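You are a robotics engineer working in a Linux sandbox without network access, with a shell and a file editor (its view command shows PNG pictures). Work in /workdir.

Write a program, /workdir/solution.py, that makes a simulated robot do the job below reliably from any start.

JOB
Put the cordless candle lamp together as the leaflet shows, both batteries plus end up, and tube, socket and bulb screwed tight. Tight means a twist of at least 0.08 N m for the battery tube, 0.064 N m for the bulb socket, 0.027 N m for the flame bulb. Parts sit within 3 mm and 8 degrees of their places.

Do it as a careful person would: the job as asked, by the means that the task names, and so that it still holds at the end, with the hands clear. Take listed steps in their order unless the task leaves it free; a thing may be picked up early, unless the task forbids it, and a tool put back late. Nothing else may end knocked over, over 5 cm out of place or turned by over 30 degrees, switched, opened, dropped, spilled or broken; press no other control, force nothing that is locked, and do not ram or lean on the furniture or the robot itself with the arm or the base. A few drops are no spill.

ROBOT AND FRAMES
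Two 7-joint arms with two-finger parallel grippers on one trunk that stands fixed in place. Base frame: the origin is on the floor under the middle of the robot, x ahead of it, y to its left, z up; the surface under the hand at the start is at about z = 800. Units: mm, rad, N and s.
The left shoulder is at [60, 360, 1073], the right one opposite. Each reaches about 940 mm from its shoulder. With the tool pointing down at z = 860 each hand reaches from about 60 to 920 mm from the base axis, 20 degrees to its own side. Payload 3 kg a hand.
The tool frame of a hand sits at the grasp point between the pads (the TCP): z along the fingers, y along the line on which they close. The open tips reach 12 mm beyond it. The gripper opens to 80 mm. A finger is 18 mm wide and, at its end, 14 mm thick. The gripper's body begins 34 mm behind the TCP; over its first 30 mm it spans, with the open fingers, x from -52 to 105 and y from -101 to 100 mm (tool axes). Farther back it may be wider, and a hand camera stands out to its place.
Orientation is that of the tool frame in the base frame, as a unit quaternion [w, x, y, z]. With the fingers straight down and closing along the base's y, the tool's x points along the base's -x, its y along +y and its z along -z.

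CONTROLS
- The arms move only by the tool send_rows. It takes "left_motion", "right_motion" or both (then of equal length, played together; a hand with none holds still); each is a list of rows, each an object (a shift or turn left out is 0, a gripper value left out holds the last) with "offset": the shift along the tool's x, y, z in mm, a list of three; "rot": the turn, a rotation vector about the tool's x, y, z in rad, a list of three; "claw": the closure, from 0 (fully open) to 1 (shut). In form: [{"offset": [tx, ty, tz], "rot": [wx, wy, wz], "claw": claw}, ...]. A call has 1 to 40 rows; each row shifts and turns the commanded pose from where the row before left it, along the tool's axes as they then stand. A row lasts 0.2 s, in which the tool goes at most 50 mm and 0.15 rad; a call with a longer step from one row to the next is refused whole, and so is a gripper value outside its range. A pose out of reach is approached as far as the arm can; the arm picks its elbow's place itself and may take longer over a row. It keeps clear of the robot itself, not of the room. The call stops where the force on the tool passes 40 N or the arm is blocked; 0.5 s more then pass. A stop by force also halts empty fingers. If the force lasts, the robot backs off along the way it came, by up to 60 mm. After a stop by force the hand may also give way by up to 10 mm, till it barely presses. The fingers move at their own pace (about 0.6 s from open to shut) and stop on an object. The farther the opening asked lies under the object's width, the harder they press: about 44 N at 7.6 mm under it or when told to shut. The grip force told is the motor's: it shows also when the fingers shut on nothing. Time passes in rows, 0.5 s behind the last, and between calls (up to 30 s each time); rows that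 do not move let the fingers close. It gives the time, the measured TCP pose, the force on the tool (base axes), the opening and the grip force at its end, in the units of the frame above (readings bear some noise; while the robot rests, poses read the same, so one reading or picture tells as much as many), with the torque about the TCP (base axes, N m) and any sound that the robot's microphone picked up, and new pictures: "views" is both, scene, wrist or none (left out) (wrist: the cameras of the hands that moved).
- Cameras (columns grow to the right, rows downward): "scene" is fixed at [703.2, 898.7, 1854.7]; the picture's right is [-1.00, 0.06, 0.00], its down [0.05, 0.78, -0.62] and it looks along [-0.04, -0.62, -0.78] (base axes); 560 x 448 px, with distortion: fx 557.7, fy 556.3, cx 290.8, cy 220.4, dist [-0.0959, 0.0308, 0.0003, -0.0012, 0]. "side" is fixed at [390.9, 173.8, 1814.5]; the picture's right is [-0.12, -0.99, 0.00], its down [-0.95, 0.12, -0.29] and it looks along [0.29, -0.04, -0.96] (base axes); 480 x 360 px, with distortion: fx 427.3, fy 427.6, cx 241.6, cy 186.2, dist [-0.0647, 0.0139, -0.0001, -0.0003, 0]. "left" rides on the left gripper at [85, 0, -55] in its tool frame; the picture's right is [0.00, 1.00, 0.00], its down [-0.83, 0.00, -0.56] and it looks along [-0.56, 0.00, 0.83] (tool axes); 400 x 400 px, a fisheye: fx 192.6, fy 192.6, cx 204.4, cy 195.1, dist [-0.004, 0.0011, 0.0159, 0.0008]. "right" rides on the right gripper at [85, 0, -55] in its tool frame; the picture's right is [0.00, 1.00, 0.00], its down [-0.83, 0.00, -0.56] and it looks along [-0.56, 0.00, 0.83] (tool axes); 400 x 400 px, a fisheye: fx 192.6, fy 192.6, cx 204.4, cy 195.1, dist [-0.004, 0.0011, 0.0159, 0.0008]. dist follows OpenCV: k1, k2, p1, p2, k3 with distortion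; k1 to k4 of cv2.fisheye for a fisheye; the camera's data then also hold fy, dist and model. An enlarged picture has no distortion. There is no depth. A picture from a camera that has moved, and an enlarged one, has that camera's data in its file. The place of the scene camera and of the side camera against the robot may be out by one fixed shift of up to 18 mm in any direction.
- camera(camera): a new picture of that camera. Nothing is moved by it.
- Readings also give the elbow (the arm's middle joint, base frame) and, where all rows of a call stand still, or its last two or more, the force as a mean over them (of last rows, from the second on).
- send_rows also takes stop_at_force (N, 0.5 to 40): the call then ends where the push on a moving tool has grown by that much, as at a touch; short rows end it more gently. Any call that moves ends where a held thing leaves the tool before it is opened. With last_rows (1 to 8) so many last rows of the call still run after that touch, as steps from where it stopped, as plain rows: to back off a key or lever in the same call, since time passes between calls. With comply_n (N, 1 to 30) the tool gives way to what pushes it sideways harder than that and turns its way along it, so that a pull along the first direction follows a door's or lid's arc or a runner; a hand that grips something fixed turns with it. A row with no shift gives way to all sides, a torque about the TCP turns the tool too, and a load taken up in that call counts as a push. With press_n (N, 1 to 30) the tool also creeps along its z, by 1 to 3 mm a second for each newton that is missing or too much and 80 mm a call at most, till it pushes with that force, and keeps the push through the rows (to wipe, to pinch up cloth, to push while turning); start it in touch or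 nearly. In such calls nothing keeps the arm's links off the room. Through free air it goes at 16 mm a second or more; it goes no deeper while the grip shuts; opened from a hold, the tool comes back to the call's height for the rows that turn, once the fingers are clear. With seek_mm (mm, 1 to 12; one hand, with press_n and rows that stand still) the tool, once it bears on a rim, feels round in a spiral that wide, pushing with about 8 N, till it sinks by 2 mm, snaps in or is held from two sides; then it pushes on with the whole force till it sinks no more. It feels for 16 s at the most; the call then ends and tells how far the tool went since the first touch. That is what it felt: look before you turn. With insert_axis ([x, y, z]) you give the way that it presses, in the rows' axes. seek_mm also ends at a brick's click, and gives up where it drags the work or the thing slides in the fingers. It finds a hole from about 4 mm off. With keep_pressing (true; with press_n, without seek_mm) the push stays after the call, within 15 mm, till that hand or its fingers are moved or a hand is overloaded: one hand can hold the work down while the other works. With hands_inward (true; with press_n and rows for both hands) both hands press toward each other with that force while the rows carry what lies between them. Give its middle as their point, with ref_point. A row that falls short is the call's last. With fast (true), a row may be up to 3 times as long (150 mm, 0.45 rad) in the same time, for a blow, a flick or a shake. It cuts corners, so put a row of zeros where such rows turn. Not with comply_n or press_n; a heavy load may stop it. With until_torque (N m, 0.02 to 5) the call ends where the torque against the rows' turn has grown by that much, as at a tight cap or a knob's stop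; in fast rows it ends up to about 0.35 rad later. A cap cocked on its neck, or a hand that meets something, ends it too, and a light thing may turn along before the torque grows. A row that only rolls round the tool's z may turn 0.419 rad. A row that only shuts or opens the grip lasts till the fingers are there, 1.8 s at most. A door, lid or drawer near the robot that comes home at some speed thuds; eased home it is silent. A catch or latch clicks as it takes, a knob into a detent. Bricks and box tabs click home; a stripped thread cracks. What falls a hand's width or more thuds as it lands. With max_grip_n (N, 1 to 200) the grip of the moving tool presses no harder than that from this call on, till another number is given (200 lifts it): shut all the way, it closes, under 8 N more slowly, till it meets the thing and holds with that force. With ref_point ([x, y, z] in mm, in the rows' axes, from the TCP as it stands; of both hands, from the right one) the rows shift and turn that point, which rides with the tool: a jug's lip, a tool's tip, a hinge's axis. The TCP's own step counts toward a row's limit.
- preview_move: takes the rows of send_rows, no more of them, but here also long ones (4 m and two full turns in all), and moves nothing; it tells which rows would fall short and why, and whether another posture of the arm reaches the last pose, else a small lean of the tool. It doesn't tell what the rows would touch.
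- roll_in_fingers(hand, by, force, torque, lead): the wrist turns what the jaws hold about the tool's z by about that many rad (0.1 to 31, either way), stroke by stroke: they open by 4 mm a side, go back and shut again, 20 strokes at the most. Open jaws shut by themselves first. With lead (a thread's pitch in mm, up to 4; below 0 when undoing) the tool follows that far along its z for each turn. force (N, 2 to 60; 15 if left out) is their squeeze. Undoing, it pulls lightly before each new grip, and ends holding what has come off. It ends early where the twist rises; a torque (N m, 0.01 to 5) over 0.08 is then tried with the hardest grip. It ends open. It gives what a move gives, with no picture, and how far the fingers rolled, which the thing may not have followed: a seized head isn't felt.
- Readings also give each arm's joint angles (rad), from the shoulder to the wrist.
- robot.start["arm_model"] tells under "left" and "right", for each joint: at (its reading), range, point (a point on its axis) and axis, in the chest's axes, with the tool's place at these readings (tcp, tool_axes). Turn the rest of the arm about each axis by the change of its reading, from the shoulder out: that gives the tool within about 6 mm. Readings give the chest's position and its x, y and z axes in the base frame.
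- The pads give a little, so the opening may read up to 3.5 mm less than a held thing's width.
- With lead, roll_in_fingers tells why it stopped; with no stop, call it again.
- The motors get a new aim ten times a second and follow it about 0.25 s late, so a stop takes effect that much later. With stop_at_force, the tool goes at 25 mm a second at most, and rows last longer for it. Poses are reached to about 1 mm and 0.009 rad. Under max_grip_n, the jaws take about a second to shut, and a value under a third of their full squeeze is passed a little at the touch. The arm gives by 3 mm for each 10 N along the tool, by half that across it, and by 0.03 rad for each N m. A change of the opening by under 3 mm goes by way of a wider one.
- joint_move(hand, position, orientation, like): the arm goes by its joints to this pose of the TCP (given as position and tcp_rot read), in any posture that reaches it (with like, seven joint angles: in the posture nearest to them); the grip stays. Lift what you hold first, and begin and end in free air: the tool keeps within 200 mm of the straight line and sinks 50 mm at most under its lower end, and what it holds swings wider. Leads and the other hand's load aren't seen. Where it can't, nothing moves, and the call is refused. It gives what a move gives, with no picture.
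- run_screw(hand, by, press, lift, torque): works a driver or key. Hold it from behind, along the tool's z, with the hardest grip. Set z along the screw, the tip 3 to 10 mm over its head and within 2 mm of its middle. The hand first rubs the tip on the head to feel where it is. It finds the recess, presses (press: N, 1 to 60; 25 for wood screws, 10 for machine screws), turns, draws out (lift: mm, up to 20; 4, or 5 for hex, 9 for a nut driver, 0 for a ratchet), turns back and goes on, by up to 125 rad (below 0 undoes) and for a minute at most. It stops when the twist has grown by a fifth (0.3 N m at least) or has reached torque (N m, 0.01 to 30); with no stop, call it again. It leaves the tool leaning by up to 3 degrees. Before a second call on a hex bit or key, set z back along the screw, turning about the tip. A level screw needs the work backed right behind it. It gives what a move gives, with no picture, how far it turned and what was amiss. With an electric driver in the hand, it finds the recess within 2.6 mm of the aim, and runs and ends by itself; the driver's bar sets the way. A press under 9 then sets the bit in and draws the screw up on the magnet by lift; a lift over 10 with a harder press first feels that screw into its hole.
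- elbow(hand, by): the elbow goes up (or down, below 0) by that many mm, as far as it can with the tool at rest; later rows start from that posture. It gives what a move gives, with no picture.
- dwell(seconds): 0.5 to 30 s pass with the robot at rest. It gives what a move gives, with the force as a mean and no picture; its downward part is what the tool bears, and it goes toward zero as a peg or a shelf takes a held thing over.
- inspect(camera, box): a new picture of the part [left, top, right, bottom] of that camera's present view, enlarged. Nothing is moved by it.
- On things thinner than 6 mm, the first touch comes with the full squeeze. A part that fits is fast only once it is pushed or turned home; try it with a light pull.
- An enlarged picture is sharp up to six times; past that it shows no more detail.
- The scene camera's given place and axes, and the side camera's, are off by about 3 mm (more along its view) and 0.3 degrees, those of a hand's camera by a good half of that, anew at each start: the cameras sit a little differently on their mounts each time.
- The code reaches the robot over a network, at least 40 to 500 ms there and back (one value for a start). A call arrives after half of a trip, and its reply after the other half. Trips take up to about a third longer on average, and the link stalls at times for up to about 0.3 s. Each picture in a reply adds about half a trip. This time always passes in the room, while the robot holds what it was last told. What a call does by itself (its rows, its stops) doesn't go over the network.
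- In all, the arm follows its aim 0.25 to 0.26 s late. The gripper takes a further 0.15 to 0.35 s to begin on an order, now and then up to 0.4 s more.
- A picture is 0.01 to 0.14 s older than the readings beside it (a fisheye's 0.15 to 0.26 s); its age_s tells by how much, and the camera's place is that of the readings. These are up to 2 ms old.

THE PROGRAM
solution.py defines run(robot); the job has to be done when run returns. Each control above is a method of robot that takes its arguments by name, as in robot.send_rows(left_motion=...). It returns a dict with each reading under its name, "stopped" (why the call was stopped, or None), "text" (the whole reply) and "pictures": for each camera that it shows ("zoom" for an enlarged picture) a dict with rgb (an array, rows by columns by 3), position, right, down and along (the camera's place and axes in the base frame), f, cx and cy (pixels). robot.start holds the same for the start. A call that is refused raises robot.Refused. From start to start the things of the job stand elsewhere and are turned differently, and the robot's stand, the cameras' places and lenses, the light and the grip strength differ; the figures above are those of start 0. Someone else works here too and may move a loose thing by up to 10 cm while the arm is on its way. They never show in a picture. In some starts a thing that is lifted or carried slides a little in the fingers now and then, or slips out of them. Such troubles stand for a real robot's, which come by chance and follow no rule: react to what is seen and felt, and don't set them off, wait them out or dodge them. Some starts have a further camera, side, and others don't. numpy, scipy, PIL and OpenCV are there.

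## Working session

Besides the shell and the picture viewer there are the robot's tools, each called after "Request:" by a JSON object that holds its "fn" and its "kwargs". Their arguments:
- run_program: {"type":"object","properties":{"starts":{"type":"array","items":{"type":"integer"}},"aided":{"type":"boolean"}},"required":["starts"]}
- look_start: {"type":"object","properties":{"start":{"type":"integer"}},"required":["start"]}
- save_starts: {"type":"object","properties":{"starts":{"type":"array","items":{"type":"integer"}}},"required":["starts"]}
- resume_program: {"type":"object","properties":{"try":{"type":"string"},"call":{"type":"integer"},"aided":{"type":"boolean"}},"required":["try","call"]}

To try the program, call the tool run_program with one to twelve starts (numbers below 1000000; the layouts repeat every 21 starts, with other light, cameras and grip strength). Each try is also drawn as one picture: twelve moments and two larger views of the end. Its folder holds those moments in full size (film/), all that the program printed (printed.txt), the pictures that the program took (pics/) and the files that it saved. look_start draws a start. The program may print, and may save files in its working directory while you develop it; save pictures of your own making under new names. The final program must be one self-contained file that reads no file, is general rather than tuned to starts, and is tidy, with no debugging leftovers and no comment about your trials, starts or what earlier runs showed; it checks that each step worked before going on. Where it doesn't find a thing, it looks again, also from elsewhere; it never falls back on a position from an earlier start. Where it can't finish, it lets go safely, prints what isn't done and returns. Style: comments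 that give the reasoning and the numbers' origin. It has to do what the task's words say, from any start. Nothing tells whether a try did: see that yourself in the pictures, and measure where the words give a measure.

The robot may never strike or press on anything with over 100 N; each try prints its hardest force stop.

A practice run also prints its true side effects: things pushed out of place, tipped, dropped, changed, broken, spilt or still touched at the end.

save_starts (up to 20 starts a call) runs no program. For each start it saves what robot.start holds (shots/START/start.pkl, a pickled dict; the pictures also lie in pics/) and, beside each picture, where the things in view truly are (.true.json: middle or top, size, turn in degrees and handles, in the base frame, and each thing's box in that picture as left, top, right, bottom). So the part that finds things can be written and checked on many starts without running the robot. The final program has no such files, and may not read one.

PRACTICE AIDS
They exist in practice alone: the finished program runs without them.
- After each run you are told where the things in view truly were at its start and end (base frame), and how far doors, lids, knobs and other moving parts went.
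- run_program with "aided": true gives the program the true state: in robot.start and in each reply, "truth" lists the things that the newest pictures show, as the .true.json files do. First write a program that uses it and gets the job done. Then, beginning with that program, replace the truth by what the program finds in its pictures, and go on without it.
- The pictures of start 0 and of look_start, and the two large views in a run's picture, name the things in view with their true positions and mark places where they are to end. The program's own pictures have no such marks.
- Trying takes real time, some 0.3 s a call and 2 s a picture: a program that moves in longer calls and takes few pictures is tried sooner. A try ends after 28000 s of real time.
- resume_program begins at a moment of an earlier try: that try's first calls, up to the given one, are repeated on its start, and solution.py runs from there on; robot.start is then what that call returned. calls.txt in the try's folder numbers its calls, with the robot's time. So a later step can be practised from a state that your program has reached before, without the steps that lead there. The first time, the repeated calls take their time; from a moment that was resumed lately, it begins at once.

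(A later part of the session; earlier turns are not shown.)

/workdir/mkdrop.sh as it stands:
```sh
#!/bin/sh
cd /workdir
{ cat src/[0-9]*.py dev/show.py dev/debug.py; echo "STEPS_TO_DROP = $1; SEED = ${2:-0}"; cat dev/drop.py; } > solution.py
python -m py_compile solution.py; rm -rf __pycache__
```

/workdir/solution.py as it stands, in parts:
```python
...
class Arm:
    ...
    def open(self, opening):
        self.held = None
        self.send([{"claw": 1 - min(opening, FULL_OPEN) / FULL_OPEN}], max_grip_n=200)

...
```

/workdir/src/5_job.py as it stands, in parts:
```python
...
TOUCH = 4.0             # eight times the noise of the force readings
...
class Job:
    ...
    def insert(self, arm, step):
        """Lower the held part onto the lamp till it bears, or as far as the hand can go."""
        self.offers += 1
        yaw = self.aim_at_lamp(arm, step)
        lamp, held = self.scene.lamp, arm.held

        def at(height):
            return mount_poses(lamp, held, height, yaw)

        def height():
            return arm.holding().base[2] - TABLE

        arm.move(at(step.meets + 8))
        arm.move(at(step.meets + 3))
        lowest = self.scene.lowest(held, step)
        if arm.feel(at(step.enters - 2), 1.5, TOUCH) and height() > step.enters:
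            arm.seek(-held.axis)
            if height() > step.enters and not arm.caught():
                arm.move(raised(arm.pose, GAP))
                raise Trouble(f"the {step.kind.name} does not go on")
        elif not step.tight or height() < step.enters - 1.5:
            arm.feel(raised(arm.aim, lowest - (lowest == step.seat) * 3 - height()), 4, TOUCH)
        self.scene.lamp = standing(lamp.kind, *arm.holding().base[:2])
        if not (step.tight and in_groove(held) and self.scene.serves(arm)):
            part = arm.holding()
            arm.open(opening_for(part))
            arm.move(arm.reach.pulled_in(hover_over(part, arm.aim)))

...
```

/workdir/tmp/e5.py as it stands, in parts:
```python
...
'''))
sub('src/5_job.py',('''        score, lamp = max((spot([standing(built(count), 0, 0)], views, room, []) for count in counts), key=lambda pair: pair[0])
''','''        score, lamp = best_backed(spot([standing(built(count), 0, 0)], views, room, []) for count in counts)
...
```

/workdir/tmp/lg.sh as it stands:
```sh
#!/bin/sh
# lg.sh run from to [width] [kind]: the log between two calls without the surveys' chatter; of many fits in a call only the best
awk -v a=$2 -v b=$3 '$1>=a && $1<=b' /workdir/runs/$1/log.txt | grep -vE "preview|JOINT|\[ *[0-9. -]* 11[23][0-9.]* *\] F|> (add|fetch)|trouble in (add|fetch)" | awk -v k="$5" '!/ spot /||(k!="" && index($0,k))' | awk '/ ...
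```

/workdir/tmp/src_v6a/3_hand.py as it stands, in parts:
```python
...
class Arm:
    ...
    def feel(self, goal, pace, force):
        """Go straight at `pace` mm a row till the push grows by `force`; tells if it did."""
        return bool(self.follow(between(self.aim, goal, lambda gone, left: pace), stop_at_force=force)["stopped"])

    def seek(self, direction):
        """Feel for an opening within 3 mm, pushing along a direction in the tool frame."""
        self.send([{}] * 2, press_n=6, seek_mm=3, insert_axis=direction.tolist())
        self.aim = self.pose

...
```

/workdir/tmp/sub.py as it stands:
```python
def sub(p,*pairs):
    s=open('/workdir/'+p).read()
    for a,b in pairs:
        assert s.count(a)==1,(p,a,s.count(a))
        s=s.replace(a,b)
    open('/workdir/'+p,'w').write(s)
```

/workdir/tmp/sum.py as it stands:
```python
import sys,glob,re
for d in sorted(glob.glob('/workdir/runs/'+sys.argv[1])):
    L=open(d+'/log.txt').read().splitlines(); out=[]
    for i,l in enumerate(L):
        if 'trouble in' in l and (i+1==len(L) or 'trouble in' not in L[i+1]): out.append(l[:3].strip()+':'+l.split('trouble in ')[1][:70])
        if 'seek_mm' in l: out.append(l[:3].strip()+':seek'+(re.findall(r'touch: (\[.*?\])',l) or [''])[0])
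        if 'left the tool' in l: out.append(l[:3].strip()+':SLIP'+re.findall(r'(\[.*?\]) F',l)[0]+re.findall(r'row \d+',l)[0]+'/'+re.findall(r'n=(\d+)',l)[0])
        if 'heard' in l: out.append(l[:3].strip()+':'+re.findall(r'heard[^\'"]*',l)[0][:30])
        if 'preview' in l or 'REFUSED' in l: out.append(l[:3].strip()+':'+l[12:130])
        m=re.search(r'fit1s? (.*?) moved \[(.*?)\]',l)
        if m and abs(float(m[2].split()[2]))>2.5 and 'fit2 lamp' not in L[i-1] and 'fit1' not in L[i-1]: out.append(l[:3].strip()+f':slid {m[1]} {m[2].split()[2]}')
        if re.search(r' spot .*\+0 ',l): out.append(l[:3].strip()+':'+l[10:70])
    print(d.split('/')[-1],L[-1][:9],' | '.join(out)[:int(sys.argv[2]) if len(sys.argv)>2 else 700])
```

Request:
{"fn": "run_program", "kwargs": {"starts": [224,225,226,227,228,229,230,231,232,233,234,235], "aided": true}}

```text
start 224: the program ran to its end; ended at 551 s after 242 calls; force stops 0; side effects: none; picture: runs/048_start224/film.png
truly, at the start (base frame, mm): weighted lamp foot middle [632.0, -52.0, 820.0], turned 160.0 degrees; battery middle [728.0, -1.0, 825.0], turned 158.0 degrees; battery middle [564.0, -235.0, 825.0], turned -168.0 degrees; candle sleeve middle [862.0, -145.0, 848.0], turned -100.0 degrees; holly ring middle [610.0, 115.0, 808.0], turned -120.0 degrees; battery tube middle [593.0, -293.0, 860.0], turned -145.0 degrees; bulb socket middle [644.0, 277.0, 811.0], turned 166.0 degrees; flame bulb middle [735.0, -115.0, 829.0], turned 40.0 degrees; leaflet middle [785.0, 237.0, 933.0], turned -91.0 degrees; drilled parts block middle [680.0, -300.0, 810.0], turned -90.0 degrees; top wrapping sideboard drawer middle [674.0, 250.0, 630.0], slid to 0.0 (shut 0.0, open 308.0); tissue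 box middle [729.0, 601.0, 836.0], turned -72.0 degrees
truly, at the end (base frame, mm): weighted lamp foot middle [624.0, -12.0, 820.0], turned 153.0 degrees; battery middle [624.0, -12.0, 923.0], turned -32.0 degrees; battery middle [624.0, -12.0, 873.0], turned -160.0 degrees; candle sleeve middle [624.0, -12.0, 892.0], turned -59.0 degrees; holly ring middle [625.0, -12.0, 852.0], turned -81.0 degrees; battery tube middle [624.0, -12.0, 890.0], turned -122.0 degrees; bulb socket middle [624.0, -12.0, 954.0], turned 69.0 degrees; flame bulb middle [624.0, -12.0, 984.0], turned 39.0 degrees; drilled parts block middle [680.0, -300.0, 810.0], turned -90.0 degrees; tissue box middle [729.0, 601.0, 836.0], turned -72.0 degrees
truly, parts that move: top wrapping sideboard drawer slides from 0 (shut) to 308 (open) mm: 0 at the start, 0 to 0 on the way, 0 at the end; right wrapping sideboard door turns from 0 (shut) to 108 (open) degrees: 0 at the start, 0 to 0 on the way, 0 at the end; middle wrapping sideboard drawer slides from 0 (shut) to 308 (open) mm: 0 at the start, 0 to 0 on the way, 0 at the end
The lamp is together.
robot time 551 s, calls 242, real 1080 s

start 225: the program ran to its end; ended at 472 s after 228 calls; force stops 0; side effects: none; picture: runs/048_start225/film.png
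truly, at the start (base frame, mm): weighted lamp foot middle [625.0, -90.0, 820.0], turned -174.0 degrees; battery middle [802.0, -313.0, 825.0], turned 17.0 degrees; battery middle [716.0, -61.0, 825.0], turned -36.0 degrees; candle sleeve middle [752.0, -337.0, 848.0], turned -174.0 degrees; holly ring middle [594.0, 164.0, 808.0], turned -160.0 degrees; battery tube middle [743.0, -198.0, 860.0], turned 55.0 degrees; bulb socket middle [668.0, 27.0, 811.0], turned -65.0 degrees; flame bulb middle [816.0, -456.0, 829.0], turned -58.0 degrees; leaflet middle [829.0, 180.0, 933.0], turned -90.0 degrees; drilled parts block middle [680.0, -350.0, 810.0], turned -90.0 degrees; tissue box middle [729.0, 552.0, 836.0], turned -72.0 degrees
truly, at the end (base frame, mm): weighted lamp foot middle [626.0, -88.0, 820.0], turned -170.0 degrees; battery middle [626.0, -88.0, 923.0], turned 40.0 degrees; battery middle [625.0, -87.0, 873.0], turned -9.0 degrees; candle sleeve middle [625.0, -88.0, 892.0], turned -149.0 degrees; holly ring middle [626.0, -87.0, 852.0], turned -178.0 degrees; battery tube middle [626.0, -88.0, 890.0], turned 70.0 degrees; bulb socket middle [626.0, -88.0, 954.0], turned -28.0 degrees; flame bulb middle [626.0, -88.0, 984.0], turned -28.0 degrees; drilled parts block middle [680.0, -350.0, 810.0], turned -90.0 degrees; tissue box middle [729.0, 552.0, 836.0], turned -72.0 degrees
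truly, parts that move: top wrapping sideboard drawer slides from 0 (shut) to 308 (open) mm: 0 at the start, 0 to 0 on the way, 0 at the end; middle wrapping sideboard drawer slides from 0 (shut) to 308 (open) mm: 0 at the start, 0 to 0 on the way, 0 at the end
The lamp is together.
robot time 472 s, calls 228, real 769 s

start 226: the program ran to its end; ended at 520 s after 240 calls; force stops 0; side effects: none; picture: runs/048_start226/film.png
truly, at the start (base frame, mm): weighted lamp foot middle [608.0, 233.0, 820.0], turned 85.0 degrees; battery middle [632.0, -37.0, 825.0], turned -114.0 degrees; battery middle [830.0, -215.0, 825.0], turned 172.0 degrees; candle sleeve middle [809.0, -154.0, 848.0], turned -84.0 degrees; holly ring middle [614.0, 374.0, 808.0], turned 92.0 degrees; battery tube middle [602.0, -186.0, 860.0], turned -50.0 degrees; bulb socket middle [625.0, 28.0, 811.0], turned -50.0 degrees; flame bulb middle [567.0, -98.0, 829.0], turned 85.0 degrees; drilled parts block middle [680.0, -200.0, 810.0], turned -90.0 degrees; leaflet middle [785.0, 258.0, 933.0], turned -91.0 degrees
truly, at the end (base frame, mm): weighted lamp foot middle [623.0, 134.0, 820.0], turned 81.0 degrees; battery middle [623.0, 134.0, 873.0], turned -112.0 degrees; battery middle [623.0, 134.0, 923.0], turned -79.0 degrees; candle sleeve middle [623.0, 134.0, 892.0], turned -72.0 degrees; holly ring middle [622.0, 134.0, 852.0], turned 38.0 degrees; battery tube middle [623.0, 134.0, 890.0], turned -42.0 degrees; bulb socket middle [623.0, 134.0, 954.0], turned -24.0 degrees; flame bulb middle [623.0, 134.0, 984.0], turned 83.0 degrees
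truly, parts that move: top wrapping sideboard drawer slides from 0 (shut) to 308 (open) mm: 0 at the start, 0 to 0 on the way, 0 at the end; right wrapping sideboard door turns from 0 (shut) to 108 (open) degrees: 0 at the start, 0 to 0 on the way, 0 at the end; middle wrapping sideboard drawer slides from 0 (shut) to 308 (open) mm: 0 at the start, 0 to 0 on the way, 0 at the end
The lamp is together.
robot time 520 s, calls 240, real 895 s

start 227: the program ran to its end; ended at 675 s after 270 calls; force stops 0; side effects: none; picture: runs/048_start227/film.png
truly, at the start (base frame, mm): weighted lamp foot middle [747.0, -35.0, 820.0], turned -28.0 degrees; battery middle [895.0, -56.0, 825.0], turned -39.0 degrees; battery middle [777.0, -218.0, 825.0], turned -74.0 degrees; candle sleeve middle [590.0, -208.0, 848.0], turned 5.0 degrees; holly ring middle [621.0, -69.0, 808.0], turned 23.0 degrees; battery tube middle [609.0, 105.0, 860.0], turned 60.0 degrees; bulb socket middle [686.0, 236.0, 811.0], turned 153.0 degrees; flame bulb middle [795.0, -258.0, 829.0], turned 160.0 degrees; drilled parts block middle [680.0, -250.0, 810.0], turned -90.0 degrees; leaflet middle [834.0, 265.0, 933.0], turned -90.0 degrees
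truly, at the end (base frame, mm): weighted lamp foot middle [627.0, 22.0, 820.0], turned -29.0 degrees; battery middle [627.0, 22.0, 923.0], turned -144.0 degrees; battery middle [627.0, 22.0, 873.0], turned -98.0 degrees; candle sleeve middle [627.0, 22.0, 892.0], turned 0.0 degrees; holly ring middle [627.0, 22.0, 852.0], turned 10.0 degrees; battery tube middle [627.0, 22.0, 890.0], turned 41.0 degrees; bulb socket middle [627.0, 22.0, 954.0], turned 63.0 degrees; flame bulb middle [627.0, 22.0, 984.0], turned 172.0 degrees; tissue box middle [729.0, 651.0, 836.0], turned -72.0 degrees
truly, parts that move: top wrapping sideboard drawer slides from 0 (shut) to 308 (open) mm: 0 at the start, 0 to 0 on the way, 0 at the end; right wrapping sideboard door turns from 0 (shut) to 108 (open) degrees: 0 at the start, 0 to 0 on the way, 0 at the end; middle wrapping sideboard drawer slides from 0 (shut) to 308 (open) mm: 0 at the start, 0 to 0 on the way, 0 at the end
Step 2, attempt 1: the foot is not where it was.
The lamp is together.
robot time 675 s, calls 270, real 1107 s

start 228: the program ran to its end; ended at 598 s after 265 calls; force stops 0; side effects: none; picture: runs/048_start228/film.png
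truly, at the start (base frame, mm): weighted lamp foot middle [617.0, -105.0, 820.0], turned 34.0 degrees; battery middle [809.0, -402.0, 825.0], turned -114.0 degrees; battery middle [575.0, -310.0, 825.0], turned 150.0 degrees; candle sleeve middle [675.0, 4.0, 848.0], turned -47.0 degrees; holly ring middle [869.0, -97.0, 808.0], turned 103.0 degrees; battery tube middle [773.0, -95.0, 860.0], turned 73.0 degrees; bulb socket middle [668.0, 75.0, 811.0], turned -28.0 degrees; flame bulb middle [739.0, -41.0, 829.0], turned 89.0 degrees; leaflet middle [831.0, 215.0, 933.0], turned -92.0 degrees; drilled parts block middle [680.0, -300.0, 810.0], turned -90.0 degrees; top wrapping sideboard drawer middle [674.0, 250.0, 630.0], slid to 0.0 (shut 0.0, open 308.0)
truly, at the end (base frame, mm): weighted lamp foot middle [790.0, -285.0, 820.0], turned 3.0 degrees; battery middle [790.0, -285.0, 873.0], turned -123.0 degrees; battery middle [790.0, -285.0, 923.0], turned 139.0 degrees; candle sleeve middle [790.0, -285.0, 892.0], turned -64.0 degrees; holly ring middle [789.0, -284.0, 852.0], turned 81.0 degrees; battery tube middle [790.0, -285.0, 890.0], turned 52.0 degrees; bulb socket middle [790.0, -285.0, 954.0], turned -9.0 degrees; flame bulb middle [790.0, -285.0, 984.0], turned 108.0 degrees; drilled parts block middle [680.0, -300.0, 810.0], turned -90.0 degrees; tissue box middle [729.0, 601.0, 836.0], turned -72.0 degrees
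truly, parts that move: top wrapping sideboard drawer slides from 0 (shut) to 308 (open) mm: 0 at the start, 0 to 0 on the way, 0 at the end; right wrapping sideboard door turns from 0 (shut) to 108 (open) degrees: 0 at the start, 0 to 0 on the way, 0 at the end
Step 2, attempt 1: the foot left the fingers.
The lamp is together.
robot time 598 s, calls 265, real 1114 s

start 229: the program ran to its end; ended at 489 s after 237 calls; force stops 0; side effects: none; picture: runs/048_start229/film.png
truly, at the start (base frame, mm): weighted lamp foot middle [835.0, -227.0, 820.0], turned -74.0 degrees; battery middle [794.0, -75.0, 825.0], turned 39.0 degrees; battery middle [777.0, -9.0, 825.0], turned 3.0 degrees; candle sleeve middle [789.0, -131.0, 848.0], turned -124.0 degrees; holly ring middle [708.0, -19.0, 808.0], turned -80.0 degrees; battery tube middle [616.0, -171.0, 860.0], turned -101.0 degrees; bulb socket middle [606.0, 91.0, 811.0], turned 88.0 degrees; flame bulb middle [829.0, -345.0, 829.0], turned -124.0 degrees; leaflet middle [774.0, 249.0, 933.0], turned -93.0 degrees; drilled parts block middle [680.0, -250.0, 810.0], turned -90.0 degrees
truly, at the end (base frame, mm): weighted lamp foot middle [792.0, -250.0, 820.0], turned 8.0 degrees; battery middle [792.0, -250.0, 873.0], turned 51.0 degrees; battery middle [792.0, -249.0, 923.0], turned -47.0 degrees; candle sleeve middle [793.0, -250.0, 892.0], turned -132.0 degrees; holly ring middle [792.0, -251.0, 852.0], turned -131.0 degrees; battery tube middle [792.0, -250.0, 890.0], turned -118.0 degrees; bulb socket middle [792.0, -250.0, 954.0], turned 115.0 degrees; flame bulb middle [792.0, -250.0, 984.0], turned -55.0 degrees
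truly, parts that move: top wrapping sideboard drawer slides from 0 (shut) to 308 (open) mm: 0 at the start, 0 to 0 on the way, 0 at the end; right wrapping sideboard door turns from 0 (shut) to 108 (open) degrees: 0 at the start, 0 to 0 on the way, 0 at the end
The lamp is together.
robot time 489 s, calls 237, real 912 s

start 230: the program ran to its end; ended at 466 s after 223 calls; force stops 0; side effects: none; picture: runs/048_start230/film.png
truly, at the start (base frame, mm): weighted lamp foot middle [722.0, -141.0, 820.0], turned -90.0 degrees; battery middle [682.0, 54.0, 825.0], turned -143.0 degrees; battery middle [707.0, -48.0, 825.0], turned 166.0 degrees; candle sleeve middle [850.0, -265.0, 848.0], turned 150.0 degrees; holly ring middle [679.0, 158.0, 808.0], turned 72.0 degrees; battery tube middle [806.0, -345.0, 860.0], turned 58.0 degrees; bulb socket middle [603.0, 83.0, 811.0], turned -110.0 degrees; flame bulb middle [636.0, -154.0, 829.0], turned -12.0 degrees; drilled parts block middle [680.0, -350.0, 810.0], turned -90.0 degrees; leaflet middle [839.0, 170.0, 933.0], turned -90.0 degrees
truly, at the end (base frame, mm): weighted lamp foot middle [723.0, -130.0, 820.0], turned -88.0 degrees; battery middle [722.0, -130.0, 873.0], turned -106.0 degrees; battery middle [722.0, -130.0, 923.0], turned -170.0 degrees; candle sleeve middle [723.0, -130.0, 892.0], turned -148.0 degrees; holly ring middle [722.0, -130.0, 852.0], turned 102.0 degrees; battery tube middle [723.0, -130.0, 890.0], turned 77.0 degrees; bulb socket middle [723.0, -130.0, 954.0], turned -129.0 degrees; flame bulb middle [723.0, -130.0, 984.0], turned 60.0 degrees; drilled parts block middle [680.0, -350.0, 810.0], turned -90.0 degrees; tissue box middle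 [729.0, 551.0, 836.0], turned -72.0 degrees
truly, parts that move: top wrapping sideboard drawer slides from 0 (shut) to 308 (open) mm: 0 at the start, 0 to 0 on the way, 0 at the end; middle wrapping sideboard drawer slides from 0 (shut) to 308 (open) mm: 0 at the start, 0 to 0 on the way, 0 at the end; right wrapping sideboard door turns from 0 (shut) to 108 (open) degrees: 0 at the start, 0 to 0 on the way, 0 at the end
The lamp is together.
robot time 466 s, calls 223, real 803 s

start 231: the program ran to its end; ended at 481 s after 230 calls; force stops 0; side effects: none; picture: runs/048_start231/film.png
truly, at the start (base frame, mm): weighted lamp foot middle [712.0, 7.0, 820.0], turned -61.0 degrees; battery middle [801.0, -183.0, 825.0], turned -78.0 degrees; battery middle [627.0, 112.0, 825.0], turned 124.0 degrees; candle sleeve middle [652.0, -123.0, 848.0], turned -138.0 degrees; holly ring middle [731.0, 353.0, 808.0], turned 167.0 degrees; battery tube middle [871.0, -24.0, 860.0], turned 111.0 degrees; bulb socket middle [633.0, 164.0, 811.0], turned 15.0 degrees; flame bulb middle [844.0, -326.0, 829.0], turned 154.0 degrees; drilled parts block middle [730.0, -250.0, 810.0], turned -90.0 degrees; leaflet middle [889.0, 270.0, 933.0], turned -90.0 degrees
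truly, at the end (base frame, mm): weighted lamp foot middle [716.0, 13.0, 820.0], turned -76.0 degrees; battery middle [716.0, 13.0, 923.0], turned -20.0 degrees; battery middle [716.0, 13.0, 873.0], turned 99.0 degrees; candle sleeve middle [716.0, 13.0, 892.0], turned -138.0 degrees; holly ring middle [715.0, 12.0, 852.0], turned 101.0 degrees; battery tube middle [716.0, 13.0, 890.0], turned 12.0 degrees; bulb socket middle [716.0, 13.0, 954.0], turned -8.0 degrees; flame bulb middle [716.0, 13.0, 984.0], turned 179.0 degrees
truly, parts that move: top wrapping sideboard drawer slides from 0 (shut) to 308 (open) mm: 0 at the start, 0 to 0 on the way, 0 at the end; middle wrapping sideboard drawer slides from 0 (shut) to 308 (open) mm: 0 at the start, 0 to 0 on the way, 0 at the end
The lamp is together.
robot time 481 s, calls 230, real 852 s

start 232: the program ran to its end; ended at 544 s after 254 calls; force stops 0; side effects: none; picture: runs/048_start232/film.png
truly, at the start (base frame, mm): weighted lamp foot middle [852.0, -233.0, 820.0], turned -132.0 degrees; battery middle [687.0, 151.0, 825.0], turned 176.0 degrees; battery middle [735.0, -37.0, 825.0], turned -37.0 degrees; candle sleeve middle [911.0, -36.0, 848.0], turned -117.0 degrees; holly ring middle [662.0, 295.0, 808.0], turned -124.0 degrees; battery tube middle [820.0, -112.0, 860.0], turned 96.0 degrees; bulb socket middle [656.0, 21.0, 811.0], turned -112.0 degrees; flame bulb middle [774.0, -20.0, 829.0], turned -28.0 degrees; leaflet middle [839.0, 270.0, 933.0], turned -90.0 degrees; drilled parts block middle [680.0, -250.0, 810.0], turned -90.0 degrees
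truly, at the end (base frame, mm): weighted lamp foot middle [608.0, 188.0, 820.0], turned -10.0 degrees; battery middle [607.0, 188.0, 923.0], turned 73.0 degrees; battery middle [607.0, 189.0, 873.0], turned -107.0 degrees; candle sleeve middle [607.0, 189.0, 892.0], turned -30.0 degrees; holly ring middle [607.0, 189.0, 852.0], turned 171.0 degrees; battery tube middle [608.0, 188.0, 890.0], turned 90.0 degrees; bulb socket middle [608.0, 188.0, 954.0], turned -144.0 degrees; flame bulb middle [608.0, 188.0, 984.0], turned 41.0 degrees
truly, parts that move: top wrapping sideboard drawer slides from 0 (shut) to 308 (open) mm: 0 at the start, 0 to 0 on the way, 0 at the end; middle wrapping sideboard drawer slides from 0 (shut) to 308 (open) mm: 0 at the start, 0 to 0 on the way, 0 at the end; right wrapping sideboard door turns from 0 (shut) to 108 (open) degrees: 0 at the start, 0 to 0 on the way, 0 at the end
The lamp is together.
robot time 544 s, calls 254, real 935 s

start 233: the program ran to its end; ended at 498 s after 248 calls; force stops 0; side effects: none; picture: runs/048_start233/film.png
truly, at the start (base frame, mm): weighted lamp foot middle [726.0, 51.0, 820.0], turned -175.0 degrees; battery middle [662.0, -234.0, 825.0], turned -30.0 degrees; battery middle [820.0, -227.0, 825.0], turned -5.0 degrees; candle sleeve middle [767.0, -52.0, 848.0], turned -21.0 degrees; holly ring middle [723.0, 359.0, 808.0], turned 109.0 degrees; battery tube middle [636.0, 73.0, 860.0], turned -145.0 degrees; bulb socket middle [647.0, 175.0, 811.0], turned 56.0 degrees; flame bulb middle [684.0, -64.0, 829.0], turned 52.0 degrees; drilled parts block middle [730.0, -200.0, 810.0], turned -90.0 degrees; leaflet middle [889.0, 320.0, 933.0], turned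 -90.0 degrees; top wrapping sideboard drawer middle [724.0, 350.0, 630.0], slid to 0.0 (shut 0.0, open 308.0)
truly, at the end (base frame, mm): weighted lamp foot middle [731.0, 52.0, 820.0], turned -167.0 degrees; battery middle [731.0, 52.0, 873.0], turned 99.0 degrees; candle sleeve middle [731.0, 52.0, 892.0], turned 101.0 degrees; holly ring middle [731.0, 52.0, 852.0], turned 62.0 degrees; battery tube middle [731.0, 52.0, 890.0], turned -138.0 degrees; bulb socket middle [731.0, 52.0, 954.0], turned 52.0 degrees; flame bulb middle [731.0, 52.0, 984.0], turned 72.0 degrees
truly, parts that move: top wrapping sideboard drawer slides from 0 (shut) to 308 (open) mm: 0 at the start, 0 to 0 on the way, 0 at the end; right wrapping sideboard door turns from 0 (shut) to 108 (open) degrees: 0 at the start, 0 to 0 on the way, 0 at the end; middle wrapping sideboard drawer slides from 0 (shut) to 308 (open) mm: 0 at the start, 0 to 0 on the way, 0 at the end
Step 6, attempt 1: the holly ring is not where it was.
The lamp is together.
robot time 498 s, calls 248, real 783 s

start 234: the program ran to its end; ended at 694 s after 293 calls; force stops 0; side effects: none; picture: runs/048_start234/film.png
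truly, at the start (base frame, mm): weighted lamp foot middle [861.0, -317.0, 820.0], turned 85.0 degrees; battery middle [956.0, -198.0, 825.0], turned 152.0 degrees; battery middle [655.0, 26.0, 825.0], turned 101.0 degrees; candle sleeve middle [766.0, -112.0, 848.0], turned -88.0 degrees; holly ring middle [668.0, -128.0, 808.0], turned 73.0 degrees; battery tube middle [804.0, -187.0, 860.0], turned 105.0 degrees; bulb socket middle [657.0, 171.0, 811.0], turned -147.0 degrees; flame bulb middle [680.0, -34.0, 829.0], turned -93.0 degrees; leaflet middle [837.0, 186.0, 933.0], turned -83.0 degrees; drilled parts block middle [730.0, -300.0, 810.0], turned -90.0 degrees
truly, at the end (base frame, mm): weighted lamp foot middle [692.0, 96.0, 820.0], turned 65.0 degrees; battery middle [692.0, 95.0, 923.0], turned 150.0 degrees; battery middle [691.0, 95.0, 873.0], turned 94.0 degrees; candle sleeve middle [692.0, 96.0, 892.0], turned -2.0 degrees; holly ring middle [692.0, 96.0, 852.0], turned 72.0 degrees; battery tube middle [692.0, 96.0, 890.0], turned 145.0 degrees; bulb socket middle [692.0, 96.0, 954.0], turned -23.0 degrees; flame bulb middle [692.0, 96.0, 984.0], turned -127.0 degrees
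truly, parts that move: top wrapping sideboard drawer slides from 0 (shut) to 308 (open) mm: 0 at the start, 0 to 0 on the way, 0 at the end; right wrapping sideboard door turns from 0 (shut) to 108 (open) degrees: 0 at the start, 0 to 0 on the way, 0 at the end; middle wrapping sideboard drawer slides from 0 (shut) to 308 (open) mm: 0 at the start, 0 to 0 on the way, 0 at the end
Step 6, attempt 1: the holly ring left the fingers.
The lamp is together.
robot time 694 s, calls 293, real 1021 s

start 235: the program ran to its end; ended at 534 s after 231 calls; force stops 0; side effects: none; picture: runs/048_start235/film.png
truly, at the start (base frame, mm): weighted lamp foot middle [607.0, -9.0, 820.0], turned 171.0 degrees; battery middle [693.0, -164.0, 825.0], turned -8.0 degrees; battery middle [568.0, -209.0, 825.0], turned -63.0 degrees; candle sleeve middle [645.0, -126.0, 848.0], turned 120.0 degrees; holly ring middle [725.0, -43.0, 808.0], turned -116.0 degrees; battery tube middle [851.0, -251.0, 860.0], turned 152.0 degrees; bulb socket middle [644.0, 299.0, 811.0], turned -10.0 degrees; flame bulb middle [838.0, -164.0, 829.0], turned -108.0 degrees; leaflet middle [811.0, 246.0, 933.0], turned -90.0 degrees; drilled parts block middle [680.0, -300.0, 810.0], turned -90.0 degrees
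truly, at the end (base frame, mm): weighted lamp foot middle [608.0, -8.0, 820.0], turned 178.0 degrees; battery middle [608.0, -8.0, 923.0], turned 77.0 degrees; battery middle [608.0, -8.0, 873.0], turned -30.0 degrees; candle sleeve middle [608.0, -9.0, 892.0], turned 125.0 degrees; holly ring middle [608.0, -8.0, 852.0], turned -115.0 degrees; battery tube middle [608.0, -8.0, 890.0], turned -146.0 degrees; bulb socket middle [608.0, -8.0, 954.0], turned -67.0 degrees; flame bulb middle [608.0, -8.0, 984.0], turned -66.0 degrees; drilled parts block middle [680.0, -300.0, 810.0], turned -90.0 degrees; tissue box middle [729.0, 601.0, 836.0], turned -72.0 degrees
truly, parts that move: top wrapping sideboard drawer slides from 0 (shut) to 308 (open) mm: 0 at the start, 0 to 0 on the way, 0 at the end; right wrapping sideboard door turns from 0 (shut) to 108 (open) degrees: 0 at the start, 0 to 0 on the way, 0 at the end; middle wrapping sideboard drawer slides from 0 (shut) to 308 (open) mm: 0 at the start, 0 to 0 on the way, 0 at the end
The lamp is together.
robot time 534 s, calls 231, real 940 s
```

```bash
cd /workdir; cp tmp/final_v5.py solution.py; python tmp/sum.py '048_*' 260; grep -h " cap " runs/048_start233/log.txt | cut -c1-110; grep -c "> shift_lamp" runs/048_*/log.txt | grep -v ":0"; python - <<'E'
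import pickle,glob
for f in sorted(glob.glob('/workdir/runs/048_start233/v*.pkl'))[::-1]:
    T=[t['centre'] for t in pickle.load(open(f,'rb'))['truth'] or [] if t['name']=='battery']
    if len(T)==2: print(f[-8:],T); break
E
```

```text
048_start224 242   551 108:slid battery -7.1 | 172:seek[-1.0, 1.4, -3.7] | 229:SLIP[622.9 -12.5 985.8]row 1/1
048_start225 228   472 
048_start226 240   520 49:seek[-4.1, 0.8, 1.0]
048_start227 270   675 26:place_foot the foot is not where it was | 124:spot battery in v32+0 0.00 | 200:seek[-0.9, -2.8, -3.8]
048_start228 265   598 31:SLIP[ 617.9 -105.2  998.8]row 8/28 | 31:place_foot the foot left the fingers
048_start229 237   489 169:seek[0.6, 0.5, -3.6]
048_start230 223   466 52:SLIP[ 722.  -141.3  940.2]row 1/1 | 136:seek[0.2, -0.9, -36.8]
048_start231 230   481 33:slid battery tube 2.9
048_start232 254   544 140:seek
048_start233 248   498 127:add the holly ring is not where it was
048_start234 293   694 128:slid battery -4.1 | 132:seek[0.8, 1.0, 0.2] | 169:SLIP[ 669.5 -126.6  982.1]row 8/22 | 169:add the holly ring left the fingers
048_start235 231   534 121:seek[-2.2, -2.0, -80.3] | 161:seek[-1.5, -1.2, -0.3]
 82   170 #16 v17 cap [730.5  51.4 849. ] 0.60 other level 0.32
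102   205 #24 v22 cap [730.1  51.  899. ] 0.65 other level 0.24
v048.pkl [[731.0, 52.0, 923.0], [731.0, 52.0, 873.0]]
```

```bash
cd /workdir; sh tmp/lg.sh 048_start230 51 54 270; sh tmp/lg.sh 048_start224 228 231 270; echo; sh tmp/lg.sh 048_start230 135 138 420; echo; sh tmp/lg.sh 048_start235 120 123 400; echo; sh tmp/lg.sh 048_start232 139 142 400
```

```text
 51 120 . r n=2 [ 721.9 -141.1 940.3] F [ 0.7 -0.1 1.2] w 38.6 
 52 122 . r n=1 {max_grip_n: 30.0} [ 722. -141.3 940.2] F [ 0.2 0. -0.4] w 18.7 [stopped in row 1 (right hand): the held thing left the tool; the commanded pose is now the measured one]
 53 126 . r n=14 {press_n: 12.6, until_torque: 0.15000000000000002} [ 723.4 -141.7 938.8] F [-0.6 -2.1 11.8] w 18.7 
 54 128 . r n=1 {max_grip_n: 200} [ 723.4 -141.8 938.8] F [ 0.2 -0.1 0.9] w 38.7 
228 520 . r n=2 [623. -12.7 985.7] F [ 0.5 1.3 -0.2] w 40.7 
229 523 . r n=1 {max_grip_n: 30.0} [622.9 -12.5 985.8] F [-0.1 0. -0.5] w 20.1 [stopped in row 1 (right hand): the held thing left the tool; the commanded pose is now the measured one]
230 527 . r n=14 {press_n: 6.24, until_torque: 0.097} [623.7 -12.8 984.2] F [0.1 0. 5.7] w 19.7 
231 528 . r n=1 {max_grip_n: 200} [623.7 -12.9 984.2] F [-0.3 -0.4 -0.3] w 40.7 

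135 274 . r n=15 {stop_at_force: 4.0} [ 723.4 -137.5 953.8] F [-0.7 -0.3 0.1] w 50.5 ["touch 12; the commanded pose now lies on the rows line, as far along as the tool got"]
136 279 . r n=2 {press_n: 6, seek_mm: 3} [ 723.8 -138.5 917. ] F [-0.2 -0.1 0.6] w 50.5 [the right tool went since the first touch: [0.2, -0.9, -36.8], stopped in row 2 (right hand): it sank and bears again, or is held from two sides; the commanded pose is now the measured one]
137 280 . r n=1 {max_grip_n: 200} [ 723.8 -138.5 917. ] F [ 0.5 -0.2 0. ] w 71.5 
138 282 . r n=5 [ 722.7 -138.2 944.7] F [ 0. 0.6 -0.2] w 71.5 
138 282 > confirm holly ring right

120 263 . r n=10 {stop_at_force: 4.0} [ 609.7 -7. 1037.2] F [ 1.1 -0.5 0.8] w 23.8 ["touch 4; the commanded pose now lies on the rows line, as far along as the tool got"]
121 275 . r n=2 {press_n: 6, seek_mm: 3} [607.5 -8.9 957. ] F [-1. -0.6 0. ] w 24.0 [the right tool went since the first touch: [-2.2, -2.0, -80.3]]
122 276 . r n=1 {max_grip_n: 200} [607.5 -8.9 957.1] F [-0.9 -0.9 -0.5] w 44.9 
123 278 . r n=6 [608.7 -9.6 994.8] F [ 0.8 0.8 -0.2] w 44.9 
123 278 > confirm candle sleeve right

139 292 . r n=9 {stop_at_force: 4.0} [ 607.2 184.9 1035.4] F [ 0.3 -0.9 0.2] w 23.8 ["touch 5; the commanded pose now lies on the rows line, as far along as the tool got"]
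140 305 . r n=2 {press_n: 6, seek_mm: 3} [607.6 185.8 955.3] F [0.4 1.3 0.1] w 23.8 
141 306 . r n=1 {max_grip_n: 200} [607.4 185.3 955.4] F [-0.5 0.3 0.7] w 44.8 
142 308 . r n=6 [606.7 184.9 992.8] F [-0.5 0.4 0.1] w 44.8 
142 308 > confirm candle sleeve right
```

```bash
cd /workdir/tmp; python - <<'E'
from sub import sub
sub('src/5_job.py',
('''        if arm.feel(at(step.enters - 2), 1.5, TOUCH) and height() > step.enters:
            arm.seek(-held.axis)
''','''        bears = arm.feel(at(step.enters - 2), 1.5, TOUCH)
        if bears and height() > step.enters:
            arm.seek(-held.axis)
'''),
('''        elif not step.tight or height() < step.enters - 1.5:
''','''        if height() > lowest + 1 and not (bears and step.tight):        # a thread stops it early
'''))
E
cd /workdir; sed -n '/def insert/,/def take_on_lamp/p' src/5_job.py; ./mkdrop.sh "[1,2,3,4,7]" 5
```

```text
    def insert(self, arm, step):
        """Lower the held part onto the lamp till it bears, or as far as the hand can go."""
        self.offers += 1
        yaw = self.aim_at_lamp(arm, step)
        lamp, held = self.scene.lamp, arm.held

        def at(height):
            return mount_poses(lamp, held, height, yaw)

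        def height():
            return arm.holding().base[2] - TABLE

        arm.move(at(step.meets + 8))
        arm.move(at(step.meets + 3))
        lowest = self.scene.lowest(held, step)
        bears = arm.feel(at(step.enters - 2), 1.5, TOUCH)
        if bears and height() > step.enters:
            arm.seek(-held.axis)
            if height() > step.enters and not arm.caught():
                arm.move(raised(arm.pose, GAP))
                raise Trouble(f"the {step.kind.name} does not go on")
        if height() > lowest + 1 and not (bears and step.tight):        # a thread stops it early
            arm.feel(raised(arm.aim, lowest - (lowest == step.seat) * 3 - height()), 4, TOUCH)
        self.scene.lamp = standing(lamp.kind, *arm.holding().base[:2])
        if not (step.tight and in_groove(held) and self.scene.serves(arm)):
            part = arm.holding()
            arm.open(opening_for(part))
            arm.move(arm.reach.pulled_in(hover_over(part, arm.aim)))

    def take_on_lamp(self, step, arm):
```

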